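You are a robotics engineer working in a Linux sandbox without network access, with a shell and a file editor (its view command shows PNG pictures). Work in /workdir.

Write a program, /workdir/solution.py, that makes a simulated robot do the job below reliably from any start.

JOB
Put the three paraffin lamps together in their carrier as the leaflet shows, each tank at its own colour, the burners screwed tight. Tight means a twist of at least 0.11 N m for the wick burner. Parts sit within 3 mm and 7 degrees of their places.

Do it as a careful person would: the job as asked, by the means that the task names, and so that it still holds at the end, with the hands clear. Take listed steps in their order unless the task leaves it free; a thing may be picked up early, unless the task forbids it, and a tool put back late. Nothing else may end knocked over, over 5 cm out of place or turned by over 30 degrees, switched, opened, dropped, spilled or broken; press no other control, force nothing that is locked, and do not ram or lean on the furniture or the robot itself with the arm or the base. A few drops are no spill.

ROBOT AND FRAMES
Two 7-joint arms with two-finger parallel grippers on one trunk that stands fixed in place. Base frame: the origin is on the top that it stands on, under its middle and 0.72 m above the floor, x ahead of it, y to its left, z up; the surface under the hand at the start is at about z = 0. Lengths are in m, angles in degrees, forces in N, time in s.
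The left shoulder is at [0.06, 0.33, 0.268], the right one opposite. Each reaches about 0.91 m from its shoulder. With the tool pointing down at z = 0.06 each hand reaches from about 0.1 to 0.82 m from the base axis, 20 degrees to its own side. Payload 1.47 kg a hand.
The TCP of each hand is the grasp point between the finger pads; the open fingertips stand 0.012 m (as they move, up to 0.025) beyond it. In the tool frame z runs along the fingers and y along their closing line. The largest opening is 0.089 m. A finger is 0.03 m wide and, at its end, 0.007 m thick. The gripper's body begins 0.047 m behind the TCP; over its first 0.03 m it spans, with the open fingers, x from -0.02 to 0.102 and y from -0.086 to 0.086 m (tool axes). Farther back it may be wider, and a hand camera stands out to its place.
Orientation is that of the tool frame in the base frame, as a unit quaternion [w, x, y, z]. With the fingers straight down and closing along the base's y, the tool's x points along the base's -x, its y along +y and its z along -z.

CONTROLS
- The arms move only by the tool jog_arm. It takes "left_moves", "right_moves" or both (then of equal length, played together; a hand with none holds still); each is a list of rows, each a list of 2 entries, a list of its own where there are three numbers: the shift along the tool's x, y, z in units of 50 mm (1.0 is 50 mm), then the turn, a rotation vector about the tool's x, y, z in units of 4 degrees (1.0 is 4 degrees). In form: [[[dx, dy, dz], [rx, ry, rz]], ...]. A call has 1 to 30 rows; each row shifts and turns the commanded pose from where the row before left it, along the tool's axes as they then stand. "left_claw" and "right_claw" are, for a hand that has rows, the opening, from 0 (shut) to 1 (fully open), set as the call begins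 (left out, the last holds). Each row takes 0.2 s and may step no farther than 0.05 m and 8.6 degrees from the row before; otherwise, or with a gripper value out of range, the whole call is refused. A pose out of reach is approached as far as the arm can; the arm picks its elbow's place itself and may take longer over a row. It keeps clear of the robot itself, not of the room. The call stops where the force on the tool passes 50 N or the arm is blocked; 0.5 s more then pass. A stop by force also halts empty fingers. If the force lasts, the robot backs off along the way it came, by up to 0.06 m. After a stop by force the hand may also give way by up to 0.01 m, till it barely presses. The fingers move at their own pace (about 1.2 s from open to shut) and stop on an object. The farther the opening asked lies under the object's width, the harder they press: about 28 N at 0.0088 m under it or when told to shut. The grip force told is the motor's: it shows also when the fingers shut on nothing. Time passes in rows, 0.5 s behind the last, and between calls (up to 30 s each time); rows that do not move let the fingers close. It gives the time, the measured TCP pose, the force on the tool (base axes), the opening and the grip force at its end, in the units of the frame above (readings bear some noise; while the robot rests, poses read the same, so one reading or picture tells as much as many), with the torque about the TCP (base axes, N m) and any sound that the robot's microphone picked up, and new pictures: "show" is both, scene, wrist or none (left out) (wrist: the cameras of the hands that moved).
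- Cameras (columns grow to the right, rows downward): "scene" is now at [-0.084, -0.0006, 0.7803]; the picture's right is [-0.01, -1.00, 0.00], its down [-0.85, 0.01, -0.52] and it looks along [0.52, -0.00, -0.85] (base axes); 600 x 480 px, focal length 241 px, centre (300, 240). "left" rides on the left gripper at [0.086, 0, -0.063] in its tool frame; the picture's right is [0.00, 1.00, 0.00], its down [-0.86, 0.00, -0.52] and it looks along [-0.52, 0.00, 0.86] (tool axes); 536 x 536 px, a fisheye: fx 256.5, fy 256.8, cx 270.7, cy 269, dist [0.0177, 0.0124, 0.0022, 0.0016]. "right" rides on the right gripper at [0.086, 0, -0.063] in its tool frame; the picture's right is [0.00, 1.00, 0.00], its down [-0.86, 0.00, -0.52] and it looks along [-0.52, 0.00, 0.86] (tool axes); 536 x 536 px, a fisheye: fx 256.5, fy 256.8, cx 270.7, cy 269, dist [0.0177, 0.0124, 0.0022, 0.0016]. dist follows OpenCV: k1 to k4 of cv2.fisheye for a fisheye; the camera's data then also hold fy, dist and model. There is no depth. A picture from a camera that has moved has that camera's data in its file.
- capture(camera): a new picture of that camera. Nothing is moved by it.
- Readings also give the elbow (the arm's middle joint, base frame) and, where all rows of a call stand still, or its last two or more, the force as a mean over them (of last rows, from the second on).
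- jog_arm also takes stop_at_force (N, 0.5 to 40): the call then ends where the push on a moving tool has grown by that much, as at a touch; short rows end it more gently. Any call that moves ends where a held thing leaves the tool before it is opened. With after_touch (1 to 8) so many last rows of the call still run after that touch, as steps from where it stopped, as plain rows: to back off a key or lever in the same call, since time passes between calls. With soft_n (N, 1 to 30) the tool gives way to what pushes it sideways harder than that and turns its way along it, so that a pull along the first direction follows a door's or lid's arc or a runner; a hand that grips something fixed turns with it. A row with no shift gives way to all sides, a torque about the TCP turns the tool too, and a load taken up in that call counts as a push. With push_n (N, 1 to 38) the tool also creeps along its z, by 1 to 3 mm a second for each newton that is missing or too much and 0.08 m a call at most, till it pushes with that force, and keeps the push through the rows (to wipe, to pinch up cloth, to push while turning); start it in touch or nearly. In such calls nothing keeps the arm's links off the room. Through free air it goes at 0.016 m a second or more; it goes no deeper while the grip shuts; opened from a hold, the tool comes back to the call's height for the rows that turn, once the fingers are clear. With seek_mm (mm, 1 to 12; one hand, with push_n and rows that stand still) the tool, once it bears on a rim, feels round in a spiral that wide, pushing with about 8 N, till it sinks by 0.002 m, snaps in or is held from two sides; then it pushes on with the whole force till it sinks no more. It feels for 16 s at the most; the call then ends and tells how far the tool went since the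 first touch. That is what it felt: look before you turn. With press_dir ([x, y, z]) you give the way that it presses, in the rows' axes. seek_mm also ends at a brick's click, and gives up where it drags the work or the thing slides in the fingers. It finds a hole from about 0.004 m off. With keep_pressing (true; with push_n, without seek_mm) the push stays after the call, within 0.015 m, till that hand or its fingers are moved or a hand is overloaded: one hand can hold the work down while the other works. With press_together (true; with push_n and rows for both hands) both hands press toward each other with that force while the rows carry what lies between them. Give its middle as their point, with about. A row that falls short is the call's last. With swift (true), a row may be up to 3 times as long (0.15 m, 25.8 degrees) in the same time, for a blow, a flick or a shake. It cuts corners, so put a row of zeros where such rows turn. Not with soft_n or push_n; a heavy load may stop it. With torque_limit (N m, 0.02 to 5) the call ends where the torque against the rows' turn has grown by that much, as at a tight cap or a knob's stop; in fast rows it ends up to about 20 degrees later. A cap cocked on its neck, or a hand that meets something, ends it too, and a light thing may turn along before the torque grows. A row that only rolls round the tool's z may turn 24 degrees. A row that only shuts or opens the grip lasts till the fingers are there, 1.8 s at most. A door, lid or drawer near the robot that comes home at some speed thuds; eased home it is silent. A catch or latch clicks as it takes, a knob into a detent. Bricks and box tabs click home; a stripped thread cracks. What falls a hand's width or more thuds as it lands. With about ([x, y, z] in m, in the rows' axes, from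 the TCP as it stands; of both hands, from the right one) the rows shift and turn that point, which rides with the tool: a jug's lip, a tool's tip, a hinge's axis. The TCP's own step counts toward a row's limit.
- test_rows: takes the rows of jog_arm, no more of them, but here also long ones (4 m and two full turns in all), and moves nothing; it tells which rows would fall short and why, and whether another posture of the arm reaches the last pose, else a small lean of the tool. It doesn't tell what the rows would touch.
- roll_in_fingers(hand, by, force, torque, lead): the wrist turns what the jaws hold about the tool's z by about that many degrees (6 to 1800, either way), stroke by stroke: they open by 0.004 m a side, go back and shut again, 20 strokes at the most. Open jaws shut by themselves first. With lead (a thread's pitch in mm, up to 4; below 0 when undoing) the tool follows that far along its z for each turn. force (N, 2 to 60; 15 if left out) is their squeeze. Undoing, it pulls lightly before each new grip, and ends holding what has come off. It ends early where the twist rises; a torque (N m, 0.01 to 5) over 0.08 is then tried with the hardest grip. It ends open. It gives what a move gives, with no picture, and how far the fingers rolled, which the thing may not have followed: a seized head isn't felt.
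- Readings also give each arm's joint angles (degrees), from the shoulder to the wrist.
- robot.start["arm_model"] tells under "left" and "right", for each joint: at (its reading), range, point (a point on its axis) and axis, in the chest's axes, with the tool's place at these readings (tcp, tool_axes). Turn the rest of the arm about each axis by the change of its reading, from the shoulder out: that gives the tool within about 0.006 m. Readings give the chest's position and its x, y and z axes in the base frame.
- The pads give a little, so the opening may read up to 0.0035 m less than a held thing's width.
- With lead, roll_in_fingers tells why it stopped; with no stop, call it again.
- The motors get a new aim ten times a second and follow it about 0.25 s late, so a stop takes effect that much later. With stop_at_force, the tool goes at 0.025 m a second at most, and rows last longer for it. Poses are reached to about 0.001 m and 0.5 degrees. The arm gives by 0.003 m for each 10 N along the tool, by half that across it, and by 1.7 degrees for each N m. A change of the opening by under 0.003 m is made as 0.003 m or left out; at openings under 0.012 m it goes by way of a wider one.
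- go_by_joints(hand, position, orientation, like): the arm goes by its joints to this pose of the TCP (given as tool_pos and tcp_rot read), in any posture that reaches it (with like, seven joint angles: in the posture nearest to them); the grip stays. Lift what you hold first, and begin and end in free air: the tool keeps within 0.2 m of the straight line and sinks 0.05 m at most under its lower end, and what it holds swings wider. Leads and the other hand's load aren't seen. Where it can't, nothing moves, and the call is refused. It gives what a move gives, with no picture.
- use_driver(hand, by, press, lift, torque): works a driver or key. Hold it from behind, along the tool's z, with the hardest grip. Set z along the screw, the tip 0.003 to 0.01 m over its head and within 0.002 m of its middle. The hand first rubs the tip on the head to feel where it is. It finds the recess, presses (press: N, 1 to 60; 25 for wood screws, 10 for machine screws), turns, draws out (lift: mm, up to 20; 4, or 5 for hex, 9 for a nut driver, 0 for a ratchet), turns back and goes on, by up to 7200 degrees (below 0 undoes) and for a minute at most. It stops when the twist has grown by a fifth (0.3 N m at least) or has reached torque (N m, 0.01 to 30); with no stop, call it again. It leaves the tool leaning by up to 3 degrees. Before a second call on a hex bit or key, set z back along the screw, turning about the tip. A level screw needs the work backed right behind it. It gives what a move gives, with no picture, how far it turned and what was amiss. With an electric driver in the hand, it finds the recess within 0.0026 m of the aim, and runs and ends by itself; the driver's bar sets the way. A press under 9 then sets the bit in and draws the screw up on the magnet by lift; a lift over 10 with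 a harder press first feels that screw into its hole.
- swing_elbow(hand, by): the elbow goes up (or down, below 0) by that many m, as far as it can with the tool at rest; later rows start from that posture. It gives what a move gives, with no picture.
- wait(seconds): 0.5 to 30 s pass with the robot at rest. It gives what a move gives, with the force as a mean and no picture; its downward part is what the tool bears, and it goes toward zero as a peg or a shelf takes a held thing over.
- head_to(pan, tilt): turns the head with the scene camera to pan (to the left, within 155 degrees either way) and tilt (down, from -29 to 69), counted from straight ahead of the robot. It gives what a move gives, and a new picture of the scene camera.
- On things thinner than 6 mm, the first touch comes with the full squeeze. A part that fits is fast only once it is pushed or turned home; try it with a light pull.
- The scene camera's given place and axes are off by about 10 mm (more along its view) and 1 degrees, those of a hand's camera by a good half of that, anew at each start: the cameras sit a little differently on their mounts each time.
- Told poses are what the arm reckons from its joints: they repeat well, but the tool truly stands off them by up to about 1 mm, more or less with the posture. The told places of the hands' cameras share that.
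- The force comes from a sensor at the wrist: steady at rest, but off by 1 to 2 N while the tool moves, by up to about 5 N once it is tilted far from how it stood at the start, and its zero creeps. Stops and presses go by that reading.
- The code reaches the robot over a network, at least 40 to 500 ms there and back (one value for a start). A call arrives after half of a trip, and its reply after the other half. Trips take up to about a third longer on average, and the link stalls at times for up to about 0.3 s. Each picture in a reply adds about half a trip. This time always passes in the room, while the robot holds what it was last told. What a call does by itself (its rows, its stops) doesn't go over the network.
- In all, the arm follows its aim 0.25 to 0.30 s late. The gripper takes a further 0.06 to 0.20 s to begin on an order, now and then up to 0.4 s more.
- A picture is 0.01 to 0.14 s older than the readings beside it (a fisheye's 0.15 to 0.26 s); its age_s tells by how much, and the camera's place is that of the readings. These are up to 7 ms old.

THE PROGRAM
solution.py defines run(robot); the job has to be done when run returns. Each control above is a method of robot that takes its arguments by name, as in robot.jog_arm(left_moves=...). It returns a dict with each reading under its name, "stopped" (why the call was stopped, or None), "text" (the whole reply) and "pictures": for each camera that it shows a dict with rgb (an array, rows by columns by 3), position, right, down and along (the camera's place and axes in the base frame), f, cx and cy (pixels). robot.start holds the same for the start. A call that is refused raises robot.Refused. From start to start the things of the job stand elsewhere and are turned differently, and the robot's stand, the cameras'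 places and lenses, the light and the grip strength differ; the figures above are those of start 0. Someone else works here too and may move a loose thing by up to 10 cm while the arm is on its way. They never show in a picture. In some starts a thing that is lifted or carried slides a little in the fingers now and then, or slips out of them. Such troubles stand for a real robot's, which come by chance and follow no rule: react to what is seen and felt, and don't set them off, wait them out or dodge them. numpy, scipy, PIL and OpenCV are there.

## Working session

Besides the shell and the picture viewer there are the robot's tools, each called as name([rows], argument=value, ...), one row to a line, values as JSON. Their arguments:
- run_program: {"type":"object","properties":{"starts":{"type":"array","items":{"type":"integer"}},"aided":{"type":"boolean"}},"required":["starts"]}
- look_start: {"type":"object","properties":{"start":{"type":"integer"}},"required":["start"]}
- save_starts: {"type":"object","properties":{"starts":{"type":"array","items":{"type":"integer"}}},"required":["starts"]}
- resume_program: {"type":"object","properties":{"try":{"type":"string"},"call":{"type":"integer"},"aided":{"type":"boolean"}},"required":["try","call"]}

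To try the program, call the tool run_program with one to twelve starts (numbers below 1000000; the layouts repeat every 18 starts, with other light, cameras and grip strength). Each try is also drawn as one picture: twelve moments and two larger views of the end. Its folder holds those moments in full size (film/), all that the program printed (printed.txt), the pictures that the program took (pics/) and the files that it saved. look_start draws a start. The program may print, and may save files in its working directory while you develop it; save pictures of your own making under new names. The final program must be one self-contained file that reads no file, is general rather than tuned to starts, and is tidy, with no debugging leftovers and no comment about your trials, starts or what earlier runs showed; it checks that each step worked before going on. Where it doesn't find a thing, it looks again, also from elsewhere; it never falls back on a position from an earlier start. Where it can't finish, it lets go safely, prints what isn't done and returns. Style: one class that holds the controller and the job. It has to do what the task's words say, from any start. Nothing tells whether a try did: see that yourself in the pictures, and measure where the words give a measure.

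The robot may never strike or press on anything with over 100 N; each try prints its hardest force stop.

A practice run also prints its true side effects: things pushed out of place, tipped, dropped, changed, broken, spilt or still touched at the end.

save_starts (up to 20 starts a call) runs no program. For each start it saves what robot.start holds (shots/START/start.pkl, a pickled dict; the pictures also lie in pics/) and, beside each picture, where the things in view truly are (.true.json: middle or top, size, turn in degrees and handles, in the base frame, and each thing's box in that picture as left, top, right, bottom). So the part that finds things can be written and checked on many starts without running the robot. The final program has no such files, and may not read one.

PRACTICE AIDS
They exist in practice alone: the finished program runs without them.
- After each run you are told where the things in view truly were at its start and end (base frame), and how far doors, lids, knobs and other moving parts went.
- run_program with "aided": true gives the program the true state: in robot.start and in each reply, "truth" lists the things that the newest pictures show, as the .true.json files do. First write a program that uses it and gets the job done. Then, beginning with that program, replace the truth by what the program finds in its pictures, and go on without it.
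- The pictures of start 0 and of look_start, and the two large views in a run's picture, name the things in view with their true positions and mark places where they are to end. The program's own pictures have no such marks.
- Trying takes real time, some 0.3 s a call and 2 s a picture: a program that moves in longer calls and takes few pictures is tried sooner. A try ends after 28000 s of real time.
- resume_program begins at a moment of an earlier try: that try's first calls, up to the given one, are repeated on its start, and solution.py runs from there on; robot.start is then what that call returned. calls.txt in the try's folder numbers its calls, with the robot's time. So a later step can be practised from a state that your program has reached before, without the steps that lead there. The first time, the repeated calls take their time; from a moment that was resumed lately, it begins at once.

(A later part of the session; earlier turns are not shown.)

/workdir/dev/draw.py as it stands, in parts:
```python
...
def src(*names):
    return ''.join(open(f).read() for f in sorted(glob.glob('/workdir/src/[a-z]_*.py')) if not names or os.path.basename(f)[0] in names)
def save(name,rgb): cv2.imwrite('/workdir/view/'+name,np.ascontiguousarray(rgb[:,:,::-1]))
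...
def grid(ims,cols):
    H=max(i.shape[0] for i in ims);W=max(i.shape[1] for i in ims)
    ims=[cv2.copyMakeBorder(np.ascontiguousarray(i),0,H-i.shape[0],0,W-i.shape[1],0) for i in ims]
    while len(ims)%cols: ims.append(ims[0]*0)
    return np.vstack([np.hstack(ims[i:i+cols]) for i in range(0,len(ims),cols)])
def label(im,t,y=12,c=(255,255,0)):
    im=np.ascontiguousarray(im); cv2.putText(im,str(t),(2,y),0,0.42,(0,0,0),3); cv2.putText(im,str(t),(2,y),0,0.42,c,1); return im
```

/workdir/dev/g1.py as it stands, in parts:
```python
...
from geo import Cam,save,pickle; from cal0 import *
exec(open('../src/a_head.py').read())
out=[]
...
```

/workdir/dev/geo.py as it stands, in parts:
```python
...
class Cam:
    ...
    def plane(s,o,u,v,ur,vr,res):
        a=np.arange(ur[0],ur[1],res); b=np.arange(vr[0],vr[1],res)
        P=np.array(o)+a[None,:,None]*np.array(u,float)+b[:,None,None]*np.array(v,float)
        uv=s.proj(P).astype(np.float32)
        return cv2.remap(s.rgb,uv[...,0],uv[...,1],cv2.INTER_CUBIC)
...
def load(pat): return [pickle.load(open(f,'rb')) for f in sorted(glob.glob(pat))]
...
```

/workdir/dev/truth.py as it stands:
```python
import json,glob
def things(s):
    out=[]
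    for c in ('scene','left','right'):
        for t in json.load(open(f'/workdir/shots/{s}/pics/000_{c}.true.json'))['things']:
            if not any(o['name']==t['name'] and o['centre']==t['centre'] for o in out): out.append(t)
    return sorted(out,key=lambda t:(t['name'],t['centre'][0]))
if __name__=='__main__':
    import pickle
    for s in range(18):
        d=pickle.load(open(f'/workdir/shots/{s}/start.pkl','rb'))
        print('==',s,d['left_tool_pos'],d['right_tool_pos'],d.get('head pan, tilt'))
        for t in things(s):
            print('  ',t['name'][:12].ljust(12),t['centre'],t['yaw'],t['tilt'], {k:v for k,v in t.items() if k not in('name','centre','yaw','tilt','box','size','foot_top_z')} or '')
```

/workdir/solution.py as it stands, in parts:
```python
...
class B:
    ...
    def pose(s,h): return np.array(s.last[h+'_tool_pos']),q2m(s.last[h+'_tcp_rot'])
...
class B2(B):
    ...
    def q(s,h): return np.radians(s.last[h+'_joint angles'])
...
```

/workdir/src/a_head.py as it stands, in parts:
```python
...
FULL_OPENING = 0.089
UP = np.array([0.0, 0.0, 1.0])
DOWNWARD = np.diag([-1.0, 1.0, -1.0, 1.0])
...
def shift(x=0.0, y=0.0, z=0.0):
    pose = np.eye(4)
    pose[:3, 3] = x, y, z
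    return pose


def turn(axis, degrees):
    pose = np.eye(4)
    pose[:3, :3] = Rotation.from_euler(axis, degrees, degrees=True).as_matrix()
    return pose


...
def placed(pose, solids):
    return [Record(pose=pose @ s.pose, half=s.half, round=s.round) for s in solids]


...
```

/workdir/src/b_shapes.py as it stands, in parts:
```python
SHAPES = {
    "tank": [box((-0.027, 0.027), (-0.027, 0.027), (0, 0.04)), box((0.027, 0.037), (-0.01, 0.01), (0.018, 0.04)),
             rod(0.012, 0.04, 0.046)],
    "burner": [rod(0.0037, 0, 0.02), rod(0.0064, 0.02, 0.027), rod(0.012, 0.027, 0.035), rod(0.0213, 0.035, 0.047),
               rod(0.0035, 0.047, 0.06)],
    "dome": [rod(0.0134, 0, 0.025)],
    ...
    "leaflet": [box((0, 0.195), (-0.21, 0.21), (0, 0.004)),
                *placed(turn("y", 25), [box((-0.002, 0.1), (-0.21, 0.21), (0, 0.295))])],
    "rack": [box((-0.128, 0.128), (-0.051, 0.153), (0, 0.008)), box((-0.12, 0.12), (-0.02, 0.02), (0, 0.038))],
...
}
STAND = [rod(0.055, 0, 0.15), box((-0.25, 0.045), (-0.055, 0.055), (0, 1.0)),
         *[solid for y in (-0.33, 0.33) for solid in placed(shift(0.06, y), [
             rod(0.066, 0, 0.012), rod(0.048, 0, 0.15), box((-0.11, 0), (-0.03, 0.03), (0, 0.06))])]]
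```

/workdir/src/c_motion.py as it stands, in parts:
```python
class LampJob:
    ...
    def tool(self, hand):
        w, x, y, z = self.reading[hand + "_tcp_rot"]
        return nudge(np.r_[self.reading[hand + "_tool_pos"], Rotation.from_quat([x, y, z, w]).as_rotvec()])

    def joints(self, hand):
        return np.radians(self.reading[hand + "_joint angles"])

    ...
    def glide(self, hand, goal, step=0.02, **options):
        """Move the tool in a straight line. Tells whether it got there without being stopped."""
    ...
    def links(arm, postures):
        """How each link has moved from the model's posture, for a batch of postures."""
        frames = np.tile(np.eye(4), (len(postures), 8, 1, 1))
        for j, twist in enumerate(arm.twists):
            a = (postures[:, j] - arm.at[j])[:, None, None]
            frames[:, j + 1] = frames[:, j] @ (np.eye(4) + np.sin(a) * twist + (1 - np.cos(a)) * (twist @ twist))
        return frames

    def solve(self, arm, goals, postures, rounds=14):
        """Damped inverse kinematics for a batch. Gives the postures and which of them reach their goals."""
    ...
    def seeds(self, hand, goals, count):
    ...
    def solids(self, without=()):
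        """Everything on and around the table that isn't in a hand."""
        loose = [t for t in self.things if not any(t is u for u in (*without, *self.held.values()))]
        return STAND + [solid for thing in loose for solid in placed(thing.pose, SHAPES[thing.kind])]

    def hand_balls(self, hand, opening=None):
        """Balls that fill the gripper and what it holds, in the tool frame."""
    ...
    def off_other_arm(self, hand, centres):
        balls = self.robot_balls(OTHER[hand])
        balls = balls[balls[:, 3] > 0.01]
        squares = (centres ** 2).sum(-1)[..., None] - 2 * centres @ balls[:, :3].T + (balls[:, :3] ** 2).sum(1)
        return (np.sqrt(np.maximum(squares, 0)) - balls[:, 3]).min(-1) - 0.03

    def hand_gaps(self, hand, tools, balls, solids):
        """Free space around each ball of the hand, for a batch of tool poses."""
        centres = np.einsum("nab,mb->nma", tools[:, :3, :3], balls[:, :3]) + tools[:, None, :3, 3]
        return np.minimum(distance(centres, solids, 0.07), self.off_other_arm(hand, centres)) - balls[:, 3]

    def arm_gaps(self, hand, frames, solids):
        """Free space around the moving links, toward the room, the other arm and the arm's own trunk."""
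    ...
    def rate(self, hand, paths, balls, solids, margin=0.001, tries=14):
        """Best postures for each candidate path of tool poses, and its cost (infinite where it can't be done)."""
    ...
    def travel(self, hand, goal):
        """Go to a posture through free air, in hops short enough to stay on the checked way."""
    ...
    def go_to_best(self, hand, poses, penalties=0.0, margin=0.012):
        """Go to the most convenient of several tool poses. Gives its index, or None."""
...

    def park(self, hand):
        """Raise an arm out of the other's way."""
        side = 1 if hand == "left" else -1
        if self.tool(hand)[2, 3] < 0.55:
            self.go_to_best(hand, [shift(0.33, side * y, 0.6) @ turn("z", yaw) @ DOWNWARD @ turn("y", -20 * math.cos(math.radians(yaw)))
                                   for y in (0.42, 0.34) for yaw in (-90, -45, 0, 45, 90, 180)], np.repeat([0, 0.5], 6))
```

View /workdir/view/a.png

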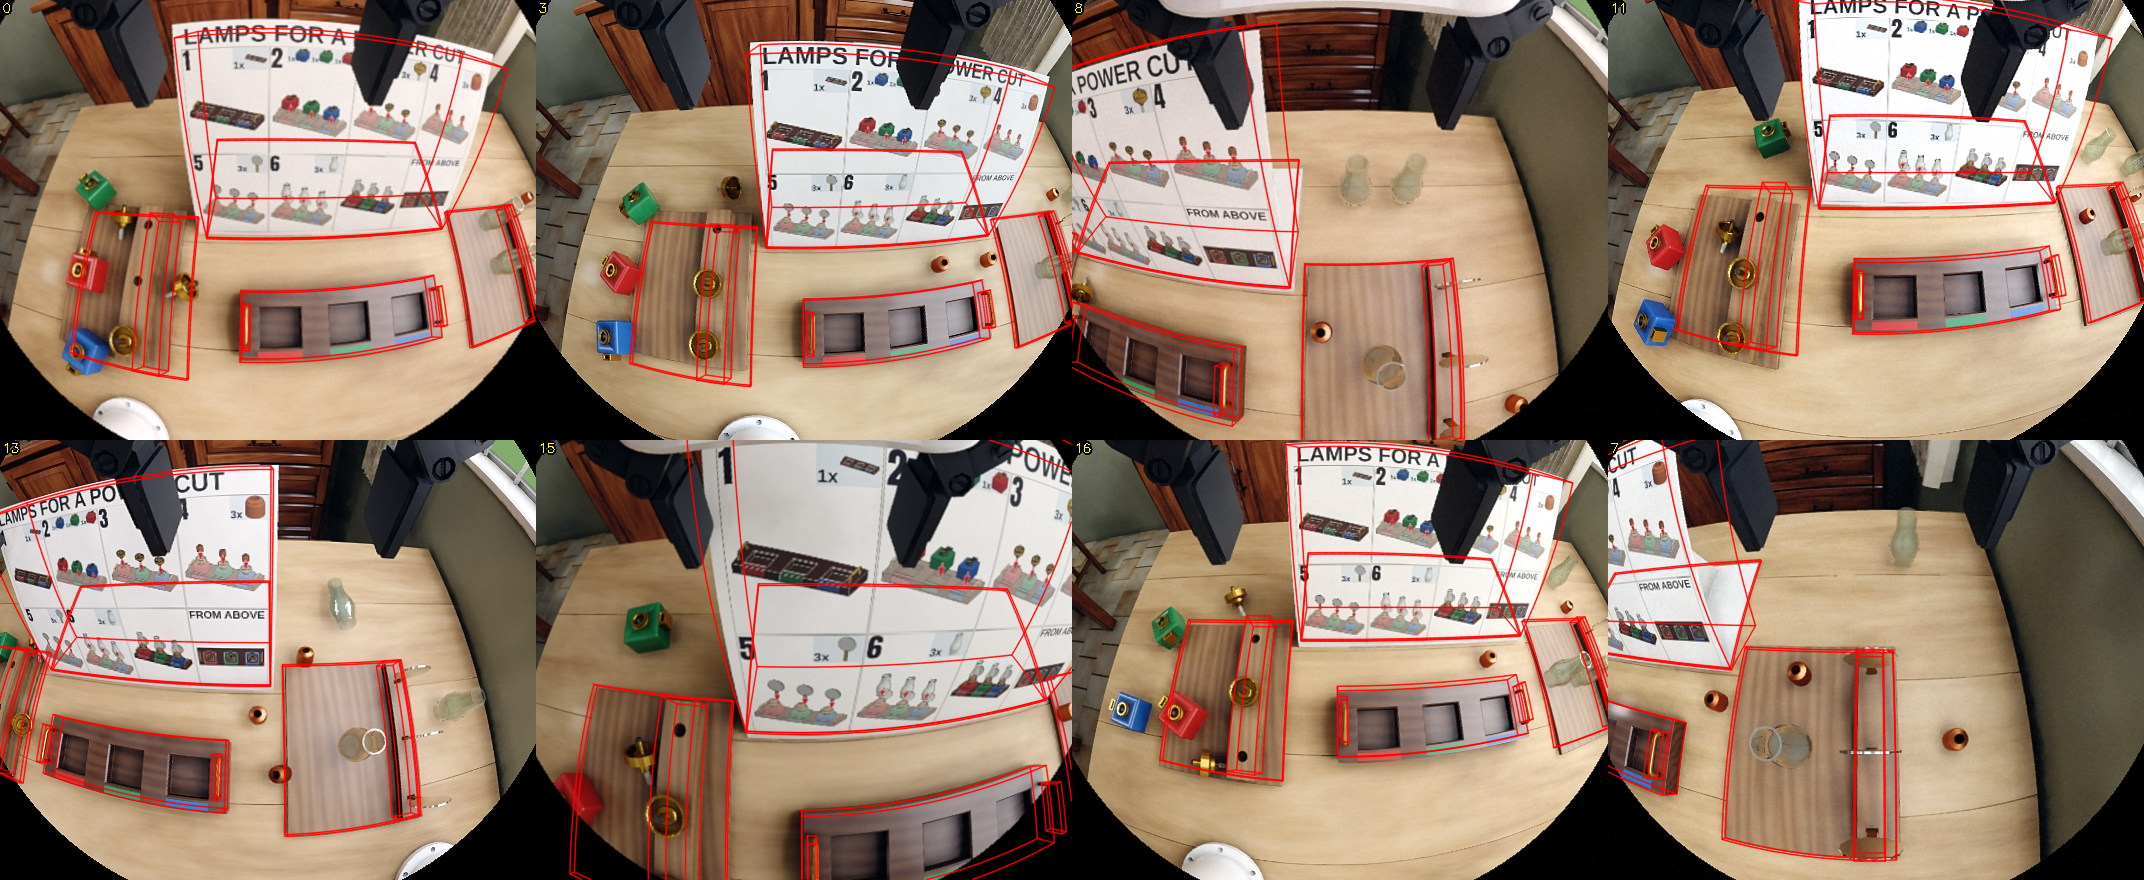

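```bash
df -h /workdir | tail -1; cd /workdir/src; sed -i 's/turn("y", 25), \[box((-0.002, 0.1), (-0.21, 0.21), (0, 0.295))/turn("y", 29), [box((-0.002, 0.06), (-0.21, 0.21), (0, 0.305))/' b_shapes.py
cat > ../dev/t_collect.py <<'E'
    # dev
import pickle, time, sys
sys.path.insert(0,'/workdir/dev')
from truth import things as true_things
KIND={'tank':'tank','burner':'burner','dome':'dome','reflector':'reflector','chimney':'chimney','carrier':'carrier'}
class Collect(LampJob):
    def snap(s,hand,tag):
        o=s.robot.capture(camera=hand); pic=dict(o['pictures'][hand]); pic['png']=cv2.imencode('.png',pic.pop('rgb'))[1]
        s.shots.append(dict(pic=pic,hand=hand,tag=tag,truth=o.get('truth'),reading={k:v for k,v in s.reading.items() if k not in('pictures','arm_model','truth','text')}))
    def command(s,name,**k):
        o=super().command(name,**k)
        if o.get('stopped'): print('STOPPED',name,o['stopped'])
        if name=='go_by_joints':
            d=np.abs(np.array(o[k['hand']+'_joint angles'])-k['like']).max()
            if d>10: print('  posture differs',np.round(k['like']),o[k['hand']+'_joint angles'])
        return o
    def run(s):
        st=s.robot.start; s.shots=[]
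        lay=min(range(18),key=lambda i:np.abs(np.array(pickle.load(open(f'/workdir/shots/{i}/start.pkl','rb'))['left_joint angles'])-st['left_joint angles']).sum())
        print('layout',lay); tr=true_things(lay)
        for h in HANDS:
            pic=dict(st['pictures'][h]); pic['png']=cv2.imencode('.png',pic.pop('rgb'))[1]
            s.shots.append(dict(pic=pic,hand=h,tag='start',truth=st.get('truth'),reading={k:v for k,v in st.items() if k not in('pictures','arm_model','truth','text')}))
        car=[t for t in tr if 'carrier' in t['name']][0]['centre']; C=shift(car[0],car[1])
        SHAPES['blob']=[rod(0.035,0,0.06)]; SHAPES['big']=[rod(0.055,0,0.05)]
        s.things=[Record(kind='room',pose=C),Record(kind='carrier',pose=C),Record(kind='leaflet',pose=C@shift(0.13,0)),Record(kind='rail',pose=C@shift(0.039,-0.402)),Record(kind='rack',pose=C@shift(0.04,0.29))]
        parts=[]
        for t in tr:
            k=[v for n,v in KIND.items() if n in t['name']]
            if not k or k[0]=='carrier' or 'board' in t['name']: continue
            k=k[0]; x,y,z=t['centre']; up=t['tilt']<30 and k in('chimney','reflector','dome')
            s.things.append(Record(kind=k if up else 'big' if k=='chimney' else 'blob',pose=shift(x,y,max(0,t['foot_top_z'][0])),name=k,top=t['foot_top_z'][1])); parts.append(s.things[-1])
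        for h in HANDS:
            T=s.tool(h)
            if T[2,3]<0.33: s.glide(h,shift(z=0.33-T[2,3])@T,0.04)
        for h in HANDS:
            t0=time.time(); side=1 if h=='left' else -1
            s.park(OTHER[h]); print(h,'park',s.reading[OTHER[h]+'_tool_pos'],s.reading[OTHER[h]+'_joint angles'])
            for i,(yaws,pitch,at) in enumerate([((0,),0,(0.02,0,0.13)),((70,90,110),0,(0,0.0,0.11)),((-70,-90,-110),0,(0,0.0,0.11)),((150,180,-150),0,(0.04,0,0.10)),((0,20,-20),15,(0.03,0,0.27))]):
                r=s.go_to_best(h,[C@shift(-0.043,0,0.028)@turn('z',y)@DOWNWARD@turn('y',pitch)@shift(*-np.array(at)) for y in yaws],margin=0.02)
                if r is None: print('no cal',i)
                else: s.snap(h,f'cal{i}')
            for i,(x,y,yaws) in enumerate([(0.02,0.30,(60,90,120)),(0.25,0.38,(-30,0,30)),(-0.02,0.42,(150,180,210)),(0.1,0.33,(-60,-90,-120))]):
                r=s.go_to_best(h,[C@shift(x,side*y,0.29)@turn('z',side*yaw)@DOWNWARD@turn('y',p) for yaw in yaws for p in(0,12)],margin=0.02)
                if r is None: print('no survey',i)
                else: s.snap(h,f'survey{i}')
            for n,p in enumerate(parts):
                if (p.pose[1,3]>C[1,3])!=(h=='left') and abs(p.pose[1,3]-C[1,3])>0.1 or abs(p.pose[1,3]-C[1,3])<=0.1 and (p.name in('tank','burner'))!=(h=='left'): continue
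                used=[]
                for j in range(2):
                    cand=[(y,pt) for y in range(0,360,30) for pt in(0,20,-20) if all(60<=abs((y-u+180)%360-180)<=130 for u in used)]
                    r=s.go_to_best(h,[shift(*p.pose[:2,3],p.top)@turn('z',y)@DOWNWARD@turn('y',pt)@shift(-0.01,0,-0.07) for y,pt in cand],[abs(pt)/10 for y,pt in cand])
                    if r is None: print('no view',p.name,p.pose[:3,3]); continue
                    used.append(cand[r][0]); s.snap(h,f'{p.name}{n}')
            print(h,'done',round(time.time()-t0),s.reading['clock'],[(k,v) for k,v in s.reading.items() if 'so far' in k])
        pickle.dump(dict(layout=lay,shots=s.shots,start={k:v for k,v in st.items() if k!='pictures'}),open('data.pkl','wb'))
def run(robot): Collect(robot).run()
E
cat > ../dev/mock.py <<'E'
import pickle,numpy as np
from scipy.spatial.transform import Rotation
class Mock:
    class Refused(Exception): pass
    def __init__(s,n):
        s.start=pickle.load(open(f'/workdir/shots/{n}/start.pkl','rb')); s.r={k:v for k,v in s.start.items() if k!='pictures'}; s.n=0
    def go_by_joints(s,hand,position,orientation,like):
        s.n+=1; s.r=dict(s.r); s.r[hand+'_tool_pos']=position; s.r[hand+'_tcp_rot']=orientation; s.r[hand+'_joint angles']=np.round(like,1).tolist(); return s.r
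    def jog_arm(s,**k):
        s.n+=1; s.r=dict(s.r)
        for h in('left','right'):
            if h+'_claw' in k: s.r[h+'_gripper_width']=k[h+'_claw']*0.089
            if h+'_moves' not in k: continue
            T=s.job.tool(h); q=s.job.joints(h)[None]
            for d,r in k[h+'_moves']:
                M=np.eye(4); M[:3,3]=np.array(d)*0.05; M[:3,:3]=Rotation.from_rotvec(np.array(r)*4,degrees=True).as_matrix(); T=T@M; q,_=s.job.solve(s.job.arms[h],T[None],q,6)
            x,y,z,w=Rotation.from_matrix(T[:3,:3]).as_quat(); s.r[h+'_tool_pos']=T[:3,3].tolist(); s.r[h+'_tcp_rot']=[w,x,y,z]; s.r[h+'_joint angles']=np.degrees(q[0]).round(1).tolist()
        return s.r
    def capture(s,camera): return {'pictures':{camera:dict(rgb=np.zeros((2,2,3),np.uint8))}}
E
cd /workdir; cat src/[a-z]_*.py dev/t_collect.py > solution.py; mkdir -p /tmp/w; cd /tmp/w; python -c "
import sys; sys.path[:0]=['/workdir','/workdir/dev']
import solution,mock,time
for n in(0,3,15,13):
    m=mock.Mock(n); t=time.time(); j=solution.Collect(m); m.job=j; print('init',time.time()-t); j.run(); print(m.n,len(j.shots),time.time()-t)
"
```

```text
/dev/vda        252G  1.6G   80G   2% /
init 0.22124004364013672
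layout 0
left park [0.3299999999999998, -0.42, 0.6] [69.0, -35.1, -28.2, 73.3, -41.0, 130.5, -119.1]
left done 1 0.0 []
right park [0.32999999999999996, 0.42, 0.6000000000000001] [-4.9, -18.8, -16.2, 70.7, 9.0, 121.2, 119.5]
right done 7 0.0 []
80 50 8.289838314056396
init 0.20264434814453125
layout 3
left park [0.32999999999999996, -0.41999999999999993, 0.6000000000000002] [6.6, -24.4, -8.4, 77.0, -14.7, 115.9, -144.2]
left done 1 0.0 []
right park [0.3299999999999999, 0.41999999999999993, 0.6000000000000001] [-13.0, -24.0, 1.2, 77.5, -7.9, 114.4, -150.8]
no view chimney [ 0.056 -0.22   0.   ]
no view chimney [ 0.056 -0.22   0.   ]
right done 28 0.0 []
73 48 29.416611909866333
init 0.21102309226989746
layout 15
left park [0.3300000000000003, -0.42000000000000015, 0.5999999999999999] [-52.8, -17.8, 11.7, 69.5, 21.8, 125.1, 106.5]
no cal 0
no cal 1
no cal 2
no cal 3
left done 2 0.0 []
right park [0.32999999999999996, 0.42, 0.5999999999999998] [18.7, -22.2, -28.0, 70.9, 1.3, 120.4, 127.5]
right done 3 0.0 []
76 46 4.906761169433594
init 0.20697808265686035
layout 13
left park [0.32999999999999996, -0.42000000000000004, 0.6000000000000001] [6.2, -24.4, -8.2, 77.1, -14.5, 115.9, -144.3]
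left done 1 0.0 []
right park [0.32999999999999985, 0.41999999999999976, 0.5999999999999999] [27.4, -13.1, -31.0, 59.8, -8.9, 131.2, -98.8]
right done 1 0.0 []
75 50 2.6655046939849854
```

```bash
cd /workdir/dev; cat > g3.py <<'E'
from draw import *; from truth import things; from geo import Cam
exec(src('a','b'))
out=[]
for s in(12,13,14,15):
    st=pickle.load(open(f'../shots/{s}/start.pkl','rb')); c=Cam(st['pictures']['scene']); im=c.rgb.copy()
    out.append(label(im,s))
for f,C in(('004_start0/s031_right_grip_side',None),('008_start0/s002_left_refl_side',None)):
    d=pickle.load(open(f'../runs/{f}.pkl','rb')); c=Cam(d['pic']); 
    im=np.ascontiguousarray(c.plane([0,0,0],[1,0,0],[0,0,-1],(-0.25,0.15),(-0.6,0.02),0.0013))
    for x in np.arange(-0.25,0.15,0.05): cv2.line(im,(int((x+.25)/.0013),0),(int((x+.25)/.0013),600),(255,0,0) if abs(x)<.01 else (0,0,255),1)
    for z in np.arange(0,0.6,0.1): cv2.line(im,(0,int((.6-z)/.0013)),(600,int((.6-z)/.0013)),(0,0,255),1)
    out.append(im)
out[4]=np.hstack(out[4:]); out=out[:5]
save('a.png',grid(out,3))
E
python g3.py
```

```text
(no output)
```

View /workdir/view/a.png

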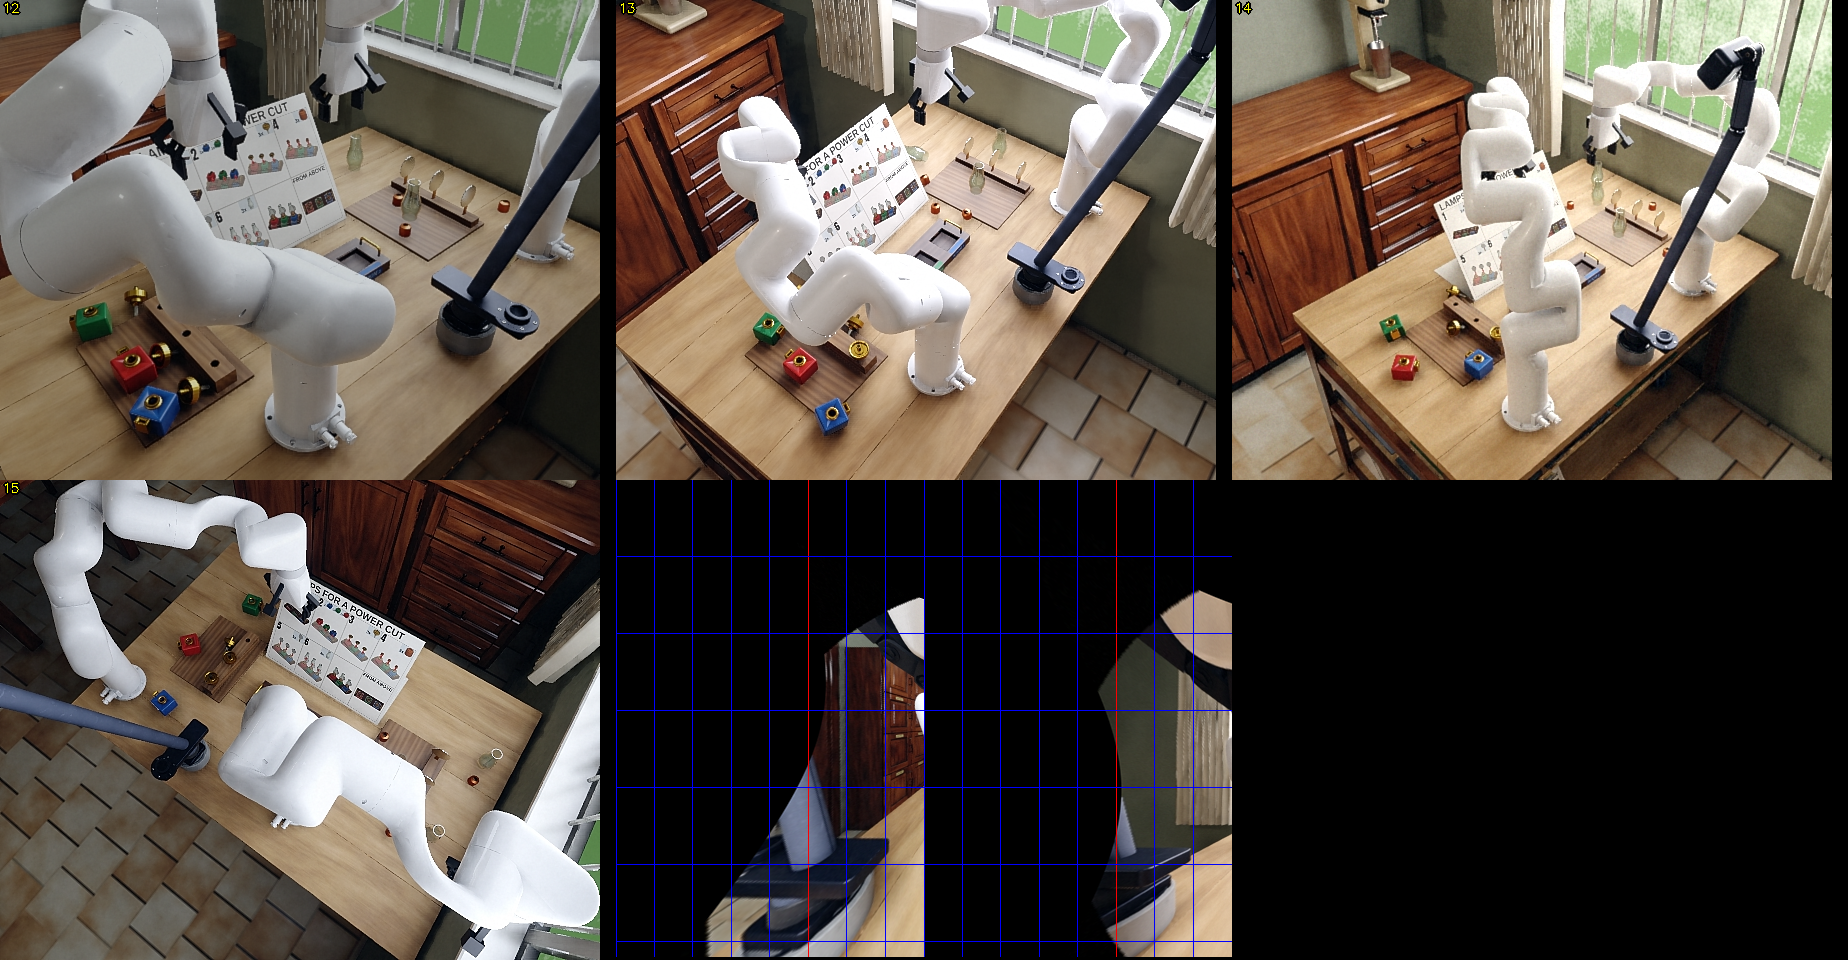

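```bash
cd /workdir/src && python - <<'E'
s=open('b_shapes.py').read()
s=s.replace('''STAND = [rod(0.055, 0, 0.15), box((-0.25, 0.045), (-0.055, 0.055), (0, 1.0)),
''','''STAND = [rod(0.055, 0, 0.1), box((-0.12, 0.088), (-0.04, 0.04), (0.08, 0.125)), box((-0.25, -0.04), (-0.08, 0.08), (0.68, 0.9)),
         *placed(shift(0.005, 0, 0.11) @ turn("y", -13), [rod(0.03, 0, 0.7)]),
''')
open('b_shapes.py','w').write(s)
E
cd /workdir; cat src/[a-z]_*.py dev/t_collect.py > solution.py; cd /tmp/w; python -c "
import sys; sys.path[:0]=['/workdir','/workdir/dev']
import solution,mock,time
for n in range(18):
    m=mock.Mock(n); t=time.time(); j=solution.Collect(m); m.job=j; j.run(); print(m.n,len(j.shots),time.time()-t)
" | grep -v -e park -e done | tr '\n' ';'
```

```text
layout 0;80 50 8.93214225769043;layout 1;69 50 2.6875712871551514;layout 2;73 50 3.502974510192871;layout 3;no view chimney [ 0.056 -0.22   0.   ];79 49 6.765812635421753;layout 4;no view dome [ 0.195 -0.538  0.   ];76 49 3.023669958114624;layout 5;71 50 3.253889799118042;layout 6;78 50 4.0152482986450195;layout 7;no view burner [0.507 0.138 0.   ];74 49 3.4885568618774414;layout 8;72 50 4.6114630699157715;layout 9;70 50 2.8909926414489746;layout 10;71 50 2.985640525817871;layout 11;70 50 3.2953944206237793;layout 12;no view dome [ 0.179 -0.404  0.   ];no view dome [ 0.356 -0.226  0.008];no view chimney [ 0.065 -0.222  0.   ];75 47 3.457746744155884;layout 13;75 50 2.8965542316436768;layout 14;69 50 2.586627960205078;layout 15;no cal 0;no cal 1;no cal 2;no cal 3;70 46 3.8800997734069824;layout 16;67 50 2.6852848529815674;layout 17;70 50 2.783270835876465;
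```

```bash
cd /tmp/w; cat > dbg.py <<'E'
import sys; sys.path[:0]=['/workdir','/workdir/dev']
import solution,mock,time
from solution import *
np.set_printoptions(precision=3,suppress=True,linewidth=200)
class D(solution.Collect):
    def go_to_best(s,hand,poses,penalties=0.0,margin=0.012):
        r=super().go_to_best(hand,poses,penalties,margin)
        if r is None:
            q,c=s.rate(hand,[[p] for p in poses],s.hand_balls(hand),s.solids(),margin); print('costs',c.round(1))
            g=s.hand_gaps(hand,np.array(poses),s.hand_balls(hand),s.solids()); print('hand',g.min(1),g.argmin(1))
            arm=s.arms[hand]; i=g.min(1).argmax(); P=np.array(poses[i:i+1]); q,ok=s.solve(arm,np.repeat(P,14,0),s.seeds(hand,P,14),16); a=s.arm_gaps(hand,s.links(arm,q),s.solids()); print(ok*1,a.min(1),a.argmin(1),(arm.link>0).sum(),np.degrees(q[:2]),np.degrees(s.joints(hand)))
        return r
for n in map(int,sys.argv[1:]):
    m=mock.Mock(n); j=D(m); m.job=j; j.run()
E
python dbg.py 15 4 12 | cut -c1-260
```

```text
layout 15
left park [0.3300000000000003, -0.42000000000000015, 0.5999999999999999] [-52.8, -17.8, 11.7, 69.5, 21.8, 125.1, 106.5]
costs [inf]
hand [-0.017] [81]
[1 1 1 1 1 1 1 1 1 1 1 1 1 1] [ 0.005  0.005  0.005  0.005  0.005  0.005  0.005  0.005 -0.046  0.005  0.005  0.005  0.005  0.005] [32 32 32 32 32 32 32 32 19 32 32 32 32 32] 35 [[  33.319   23.629   42.891  105.084  -18.649   58.533  -96.289]
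 [  62.566   18.262    9.386  105.622   -3.515   56.393 -106.565]] [  31.7   13.1   12.3   84.2   -2.8   83.  -136. ]
no cal 0
costs [inf inf inf]
hand [-0.042 -0.019 -0.024] [81 36 36]
[1 1 1 1 1 1 1 1 1 1 1 1 1 1] [-0.013 -0.013 -0.041 -0.013 -0.013 -0.013 -0.013 -0.013 -0.013 -0.013 -0.013 -0.013 -0.013 -0.013] [30 30 22 30 30 30 30 30 30 30 30 30 30 30] 35 [[ 34.774  24.224  42.872 108.015 -19.825  55.386  -3.399]
 [ 44.251  21.332  31.863 108.339 -13.71   54.099  -7.537]] [  31.7   13.1   12.3   84.2   -2.8   83.  -136. ]
no cal 1
costs [inf inf inf]
hand [-0.02  -0.022 -0.024] [77 76 76]
[1 1 1 0 0 0 1 0 1 0 0 1 1 0] [-0.013 -0.013 -0.041 -0.013 -0.013 -0.013 -0.013 -0.013 -0.013 -0.013 -0.013 -0.013 -0.013 -0.013] [30 30 22 30 30 30 30 30 30 30 30 30 30 30] 35 [[  34.793   24.237   42.867  107.998  -19.832   55.393 -163.387]
 [  44.25    21.348   31.878  108.321  -13.725   54.107 -167.518]] [  31.7   13.1   12.3   84.2   -2.8   83.  -136. ]
no cal 2
costs [inf inf inf]
hand [-0.03  -0.039 -0.053] [38 36 37]
[1 1 1 1 1 1 1 1 1 1 1 1 1 1] [-0.044 -0.027 -0.027 -0.027 -0.027 -0.027 -0.027 -0.027 -0.027 -0.027 -0.027 -0.027 -0.027 -0.027] [21 30 30 30 30 30 30 30 30 30 30 30 30 30] 35 [[-41.045 -93.482  72.246 109.601  87.3   107.887  -0.533]
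 [ 34.327  19.718  44.775 115.762 -17.719  51.326  58.665]] [  31.7   13.1   12.3   84.2   -2.8   83.  -136. ]
no cal 3
left done 1 0.0 []
right park [0.32999999999999996, 0.42, 0.5999999999999998] [18.7, -22.2, -28.0, 70.9, 1.3, 120.4, 127.5]
right done 3 0.0 []
layout 4
left park [0.3300000000000002, -0.42000000000000004, 0.6] [71.0, -35.7, -28.3, 73.2, -42.0, 131.3, -118.1]
left done 1 0.0 []
right park [0.3300000000000001, 0.42000000000000004, 0.6000000000000001] [28.6, -26.5, -18.1, 76.2, -22.7, 119.0, -136.2]
costs [inf inf inf inf inf inf inf inf inf inf inf inf inf inf inf inf inf inf]
hand [-0.027 -0.027 -0.027 -0.032  0.006 -0.073 -0.016  0.01  -0.043 -0.027 -0.027 -0.027 -0.019 -0.058  0.023 -0.022 -0.052  0.   ] [72 72 72 80 81 81 36 33 79 33 33 33 79 79 79 72 79 72]
[0 0 0 0 0 0 0 0 0 0 0 1 0 0] [-0.013 -0.021 -0.021  0.024  0.038  0.038  0.038  0.019  0.038  0.027 -0.015 -0.021  0.034  0.016] [10 10 10 10 40 32 40 32 40 32 10 46 32 32] 35 [[-59.071 -86.823  27.877 179.281  31.393  54.427 173.214]
 [-65.819 -80.522  42.13  179.281  49.761  52.975 163.747]] [-19.1 -40.4 -25.1 173.6 -48.   51.7 -65.8]
no view dome [ 0.195 -0.538  0.   ]
right done 2 0.0 []
layout 12
left park [0.32999999999999996, -0.42000000000000015, 0.6000000000000001] [-1.9, -24.1, -4.3, 77.3, -11.7, 115.1, -147.1]
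left done 1 0.0 []
right park [0.3300000000000001, 0.4200000000000001, 0.6000000000000001] [11.4, -11.6, -20.9, 60.0, -5.4, 130.7, -102.6]
costs [inf inf inf inf inf inf inf inf inf inf inf inf inf inf inf inf inf inf]
hand [-0.009 -0.013 -0.057  0.002 -0.006 -0.039  0.018 -0.008 -0.019  0.012 -0.053 -0.003  0.01  -0.049 -0.004 -0.003 -0.028 -0.042] [80 33 81 80 37 81 36 37 38 37 79 72 76 79 80 80 77 80]
[0 0 0 0 0 0 0 0 0 0 0 0 0 0] [-0.005 -0.007  0.009  0.001  0.003  0.004 -0.069 -0.003  0.003 -0.089 -0.    -0.001 -0.09   0.004] [61 61 61 61 61 61 15 61 61 15 61 61 15 61] 35 [[ -43.627 -100.169   26.171  179.281   25.782   91.735  -17.693]
 [ -50.723 -101.991   37.576  179.281   36.861   95.447  -25.685]] [-22.5 -42.7  20.8 174.9   1.8  61.7 140.1]
no view dome [ 0.179 -0.404  0.   ]
costs [inf inf inf inf inf inf inf inf inf inf inf inf inf inf inf inf inf inf]
hand [-0.     0.007 -0.007 -0.005  0.011 -0.006 -0.01  -0.011  0.006 -0.004 -0.016  0.001 -0.006 -0.005 -0.004  0.004  0.001 -0.01 ] [54 59 21 20 20 28  0 28  0 39 44  5 49 28 39 59 64 59]
[1 1 1 1 1 1 1 1 1 1 1 1 1 1] [0.058 0.058 0.058 0.058 0.058 0.058 0.053 0.058 0.058 0.058 0.058 0.058 0.058 0.058] [2 2 2 2 2 2 0 2 2 2 2 2 2 2] 35 [[ 42.819   0.836 -13.843 138.511 -11.704  58.529 156.638]
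 [ 95.816   2.019 -66.93  138.584  -9.897  58.231 155.139]] [ 11.2 -19.8  10.3 159.4   5.4  40.3  46.8]
no view dome [ 0.356 -0.226  0.008]
costs [inf inf inf inf inf inf inf inf inf inf inf inf inf inf inf inf inf inf]
hand [ 0.02   0.023  0.005  0.023  0.023  0.021  0.023  0.023  0.023  0.007 -0.005  0.023  0.023  0.001  0.023  0.023  0.023  0.023] [59 79 59 79 79 60 79 79 79  0  0 79 79  1 79 79 79 79]
[1 1 1 1 1 1 1 1 0 1 1 1 1 1] [-0.042 -0.099 -0.083 -0.075 -0.051 -0.055 -0.099 -0.066 -0.078 -0.082 -0.037 -0.099 -0.071 -0.074] [65 13 66 13 13 13 13 13 66 13 13 13 13 10] 35 [[  41.547  -59.601   14.991  168.962   18.642   89.705 -166.313]
 [  93.246  -68.013  -34.039  169.251  -15.488   88.286 -125.068]] [139.9 -62.4 -18.5 169.4 -21.8  92.  167. ]
no view chimney [ 0.065 -0.222  0.   ]
right done 2 0.0 []
```

```bash
cd /workdir/src && python - <<'E'
s=open('c_motion.py').read()
i=s.index('    def park(')
s=s[:i]+'''    def park(self, hand):
        """Raise an arm out of the other's way, with its shoulder turned to the back."""
        posture = np.r_[PARKED, self.joints(hand)[6]]
        return np.abs(posture - self.joints(hand))[[1, 3, 5]].max() < 0.05 or self.travel(hand, posture)

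'''
s=s.replace("- balls[:, 3]).min(-1) - 0.03","- balls[:, 3]).min(-1) - 0.015")
open('c_motion.py','w').write(s)
s=open('a_head.py').read()
s=s.replace("UP = np.array","PARKED = np.radians([90, -8, -100, 68, 0, 110])\nUP = np.array")
open('a_head.py','w').write(s)
E
cd /workdir; cat src/[a-z]_*.py dev/t_collect.py > solution.py; cd /tmp/w; python -c "
import sys; sys.path[:0]=['/workdir','/workdir/dev']
import solution,mock,time
for n in (0,3,6,13,15):
    m=mock.Mock(n); t=time.time(); j=solution.Collect(m); m.job=j; j.run(); print(m.n,len(j.shots),time.time()-t)
" | grep -v -e done | cut -c1-150
```

```text
layout 0
left park [0.47907020889926494, -0.4377604793351585, 0.5043590195793293] [90.0, -8.0, -100.0, 68.0, 0.0, 110.0, -139.3]
right park [0.4790922224703044, 0.43795924321555096, 0.5045263444212345] [90.0, -8.0, -100.0, 68.0, 0.0, 110.0, 144.8]
80 50 8.656432628631592
layout 3
left park [0.4790247725671851, -0.43764913063301536, 0.5044792619415668] [90.0, -8.0, -100.0, 68.0, 0.0, 110.0, -141.0]
right park [0.47909467013384005, 0.4379700804885301, 0.5044996423153544] [90.0, -8.0, -100.0, 68.0, 0.0, 110.0, -130.2]
no view chimney [ 0.056 -0.22   0.   ]
78 49 4.851219892501831
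layout 6
left park [0.4790656120239867, -0.43790881237367674, 0.5046378637038584] [90.0, -8.0, -100.0, 68.0, 0.0, 110.0, 107.7]
right park [0.47913836002708954, 0.43798218898673713, 0.5046309888693069] [90.0, -8.0, -100.0, 68.0, 0.0, 110.0, 82.7]
79 50 4.03317928314209
layout 13
left park [0.4789999256806443, -0.43785400215538667, 0.5045825877619553] [90.0, -8.0, -100.0, 68.0, 0.0, 110.0, -141.1]
right park [0.4788459600490284, 0.4379737949326554, 0.5044909510210653] [90.0, -8.0, -100.0, 68.0, 0.0, 110.0, -90.4]
77 50 2.645970106124878
layout 15
left park [0.47895526332955896, -0.43769213826895303, 0.504372358392653] [90.0, -8.0, -100.0, 68.0, 0.0, 110.0, 93.1]
right park [0.4790302930756829, 0.43797808653939474, 0.5043707985440193] [90.0, -8.0, -100.0, 68.0, 0.0, 110.0, 126.2]
77 50 3.9628677368164062
```

run_program(starts=[21,33], aided=true)

```text
start 21: the program ran to its end; ended at 186 s after 120 calls; force stops 0; side effects: none; picture: runs/009_start21/film.png
truly, at the start (base frame, m): lamp carrier middle [0.26, 0.115, 0.026], turned -90.0 degrees; red lamp tank middle [0.322, 0.581, 0.027], turned -26.0 degrees; flame dome middle [0.349, 0.038, 0.013], turned 172.0 degrees; glass chimney middle [0.056, -0.22, 0.048], turned 139.0 degrees; reflector middle [0.211, -0.287, 0.055], turned -90.0 degrees; green lamp tank middle [0.449, 0.572, 0.029], turned 43.0 degrees; flame dome middle [0.465, -0.335, 0.013], turned 154.0 degrees; glass chimney middle [0.3, -0.203, 0.056], turned -90.0 degrees; reflector middle [0.299, -0.287, 0.055], turned -90.0 degrees; blue lamp tank middle [0.206, 0.567, 0.029], turned 103.0 degrees; flame dome middle [0.344, -0.068, 0.013], turned 166.0 degrees; glass chimney middle [0.455, -0.403, 0.048],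 turned 34.0 degrees; reflector middle [0.387, -0.287, 0.055], turned -90.0 degrees; wick burner middle [0.234, 0.4, 0.041], turned -89.0 degrees; wick burner middle [0.322, 0.401, 0.041], turned -89.0 degrees; wick burner middle [0.492, 0.401, 0.016], turned 54.0 degrees
truly, at the end (base frame, m): lamp carrier middle [0.26, 0.115, 0.026], turned -90.0 degrees; red lamp tank middle [0.322, 0.581, 0.027], turned -26.0 degrees; flame dome middle [0.349, 0.038, 0.013], turned 172.0 degrees; glass chimney middle [0.056, -0.22, 0.048], turned 139.0 degrees; reflector middle [0.211, -0.287, 0.055], turned -90.0 degrees; green lamp tank middle [0.449, 0.572, 0.029], turned 43.0 degrees; flame dome middle [0.465, -0.335, 0.013], turned 154.0 degrees; glass chimney middle [0.3, -0.203, 0.056], turned -90.0 degrees; reflector middle [0.299, -0.287, 0.055], turned -90.0 degrees; blue lamp tank middle [0.252, 0.649, 0.023], turned 97.0 degrees; flame dome middle [0.344, -0.068, 0.013], turned 166.0 degrees; glass chimney middle [0.455, -0.403, 0.048], turned 34.0 degrees; reflector middle [0.387, -0.287, 0.055], turned -90.0 degrees; wick burner middle [0.234, 0.4, 0.041], turned -89.0 degrees; wick burner middle [0.322, 0.401, 0.041], turned -89.0 degrees; wick burner middle [0.492, 0.401, 0.016], turned 54.0 degrees
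layout 12
left park [0.4791, -0.4386, 0.5049] [88.5, -10.8, -95.0, 67.8, -3.2, 110.2, -138.7]
left done 344 81.5 []
right park [0.4797, 0.4384, 0.5037] [86.9, -9.9, -94.5, 68.5, -2.2, 109.6, -99.7]
no view dome [ 0.179 -0.404  0.   ]
no view dome [ 0.356 -0.226  0.008]
STOPPED go_by_joints stopped (right hand): the arm was blocked; the commanded pose is now the measured one
no view chimney [ 0.065 -0.222  0.   ]
STOPPED go_by_joints stopped (right hand): the arm was blocked (upper arm on something outside); the commanded pose is now the measured one
no view chimney [ 0.065 -0.222  0.   ]
right done 400 185.3 [('hardest press of base, trunk or arm so far', '60 N'), ('stops so far', 2)]

start 33: the program ran to its end; ended at 188 s after 129 calls; force stops 0; side effects: none; picture: runs/009_start33/film.png
truly, at the start (base frame, m): lamp carrier middle [0.26, -0.185, 0.026], turned -90.0 degrees; red lamp tank middle [0.27, 0.241, 0.031], turned 51.0 degrees; flame dome middle [0.363, -0.431, 0.021], turned -110.0 degrees; glass chimney middle [0.463, -0.708, 0.048], turned -15.0 degrees; reflector middle [0.211, -0.587, 0.055], turned -90.0 degrees; green lamp tank middle [0.517, 0.169, 0.023], turned -168.0 degrees; flame dome middle [0.398, -0.706, 0.013], turned 37.0 degrees; glass chimney middle [0.3, -0.503, 0.056], turned -90.0 degrees; reflector middle [0.299, -0.587, 0.055], turned -90.0 degrees; blue lamp tank middle [0.075, 0.178, 0.023], turned -8.0 degrees; flame dome middle [0.141, -0.586, 0.013], turned 58.0 degrees; glass chimney middle [0.194, -0.674, 0.048], turned -70.0 degrees; reflector middle [0.387, -0.587, 0.055], turned -90.0 degrees; wick burner middle [0.212, 0.093, 0.041], turned -90.0 degrees; wick burner middle [0.3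, 0.093, 0.041], turned -90.0 degrees; wick burner middle [0.346, 0.139, 0.024], turned -176.0 degrees
truly, at the end (base frame, m): lamp carrier middle [0.26, -0.185, 0.026], turned -90.0 degrees; red lamp tank middle [0.27, 0.241, 0.031], turned 51.0 degrees; flame dome middle [0.328, -0.428, 0.021], turned -63.0 degrees; glass chimney middle [0.463, -0.708, 0.048], turned -15.0 degrees; reflector middle [0.236, -0.588, 0.054], turned -87.0 degrees; green lamp tank middle [0.517, 0.169, 0.023], turned -168.0 degrees; flame dome middle [0.398, -0.706, 0.013], turned 37.0 degrees; glass chimney middle [0.239, -0.369, 0.02], turned -67.0 degrees; reflector middle [0.323, -0.579, 0.055], turned -86.0 degrees; blue lamp tank middle [0.075, 0.178, 0.023], turned -8.0 degrees; flame dome middle [0.141, -0.586, 0.013], turned 58.0 degrees; reflector middle [0.411, -0.577, 0.054], turned -87.0 degrees; wick burner middle [0.212, 0.093, 0.041], turned -90.0 degrees; wick burner middle [0.3, 0.093, 0.041], turned -90.0 degrees; wick burner middle [0.346, 0.139, 0.024], turned -176.0 degrees; chimney board middle [0.317, -0.51, 0.013], turned -87.0 degrees
layout 6
left park [0.4792, -0.4379, 0.5045] [87.9, -9.0, -96.7, 68.2, -1.2, 109.8, 94.2]
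  posture differs [  51.   -1.   -1.  109.   14.   77. -114.] [36.1, -0.7, 13.5, 109.1, 14.6, 77.3, -114.4]
left done 285 68.5 []
right park [0.4795, 0.4378, 0.5051] [89.8, -10.3, -97.0, 67.5, -2.3, 110.4, 79.2]
right done 484 187.2 []
```

```bash
cd /workdir/runs; ls -la --time-style=full-iso 009_start21 009_start33 | head -30; tail -12 009_start21/calls.txt | cut -c1-250; ls -la --time-style=full-iso 009_start21/pics | awk '{print $7,$9}' | grep png | cut -c1-8,19- | tr '\n' ' '; nproc; uptime
```

```text
009_start21:
total 19972
drwxr-xr-x  4 agent agent     4096 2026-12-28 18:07:30.341003498 +0000 .
drwxr-xr-x 11 agent agent     4096 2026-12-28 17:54:36.952970878 +0000 ..
-rw-r--r--  1 agent agent     2602 1970-01-01 00:00:00.000000000 +0000 calls.txt
-rw-r--r--  1 agent agent 18801435 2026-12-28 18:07:06.401002488 +0000 data.pkl
drwxr-xr-x  2 agent agent     4096 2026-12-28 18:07:30.329003497 +0000 film
-rw-r--r--  1 agent agent  1592808 1970-01-01 00:00:00.000000000 +0000 film.png
drwxr-xr-x  2 agent agent     4096 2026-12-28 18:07:06.374634942 +0000 pics
-rw-r--r--  1 agent agent      694 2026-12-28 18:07:06.393002488 +0000 printed.txt
-rw-r--r--  1 agent agent    27819 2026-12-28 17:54:36.960235310 +0000 solution.py

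009_start33:
total 20176
drwxr-xr-x  4 agent agent     4096 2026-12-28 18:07:54.277004508 +0000 .
drwxr-xr-x 11 agent agent     4096 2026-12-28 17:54:36.952970878 +0000 ..
-rw-r--r--  1 agent agent     2793 1970-01-01 00:00:00.000000000 +0000 calls.txt
-rw-r--r--  1 agent agent 19059995 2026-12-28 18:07:33.337003624 +0000 data.pkl
drwxr-xr-x  2 agent agent     4096 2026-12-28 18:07:54.265004507 +0000 film
-rw-r--r--  1 agent agent  1541598 1970-01-01 00:00:00.000000000 +0000 film.png
drwxr-xr-x  2 agent agent     4096 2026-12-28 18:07:33.310932488 +0000 pics
-rw-r--r--  1 agent agent      326 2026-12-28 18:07:33.329003624 +0000 printed.txt
-rw-r--r--  1 agent agent    27819 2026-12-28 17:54:36.570454731 +0000 solution.py
109 173.7 s go_by_joints
110 173.9 s capture
111 176.0 s go_by_joints
112 176.3 s capture
113 177.9 s go_by_joints
114 178.2 s capture
115 180.5 s go_by_joints
116 180.8 s capture
117 182.7 s go_by_joints
118 182.9 s capture
119 185.3 s go_by_joints
120 185.6 s capture
00:00:00 000_left.png 00:00:00 000_right.png 00:00:00 000_scene.png 00:00:00 006_left.png 00:00:00 008_left.png 00:00:00 012_left.png 00:00:00 014_left.png 00:00:00 019_left.png 00:00:00 021_left.png 00:00:00 025_left.png 00:00:00 029_left.png 00:00:00 031_left.png 00:00:00 034_left.png 00:00:00 036_left.png 00:00:00 040_left.png 00:00:00 042_left.png 00:00:00 045_left.png 00:00:00 047_left.png 00:00:00 051_left.png 00:00:00 054_left.png 00:00:00 056_left.png 00:00:00 058_left.png 00:00:00 061_left.png 00:00:00 065_left.png 00:00:00 073_right.png 00:00:00 077_right.png 00:00:00 079_right.png 00:00:00 082_right.png 00:00:00 086_right.png 00:00:00 090_right.png 00:00:00 094_right.png 00:00:00 098_right.png 00:00:00 101_right.png 00:00:00 104_right.png 00:00:00 107_right.png 00:00:00 109_right.png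 00:00:00 113_right.png 00:00:00 124_right.png 00:00:00 126_right.png 00:00:00 129_right.png 00:00:00 132_right.png 00:00:00 135_right.png 00:00:00 137_right.png 00:00:00 139_right.png 00:00:00 142_right.png 00:00:00 144_right.png 00:00:00 146_right.png 2
 18:08:07 up  2:33,  0 users,  load average: 0.00, 0.02, 0.05
```

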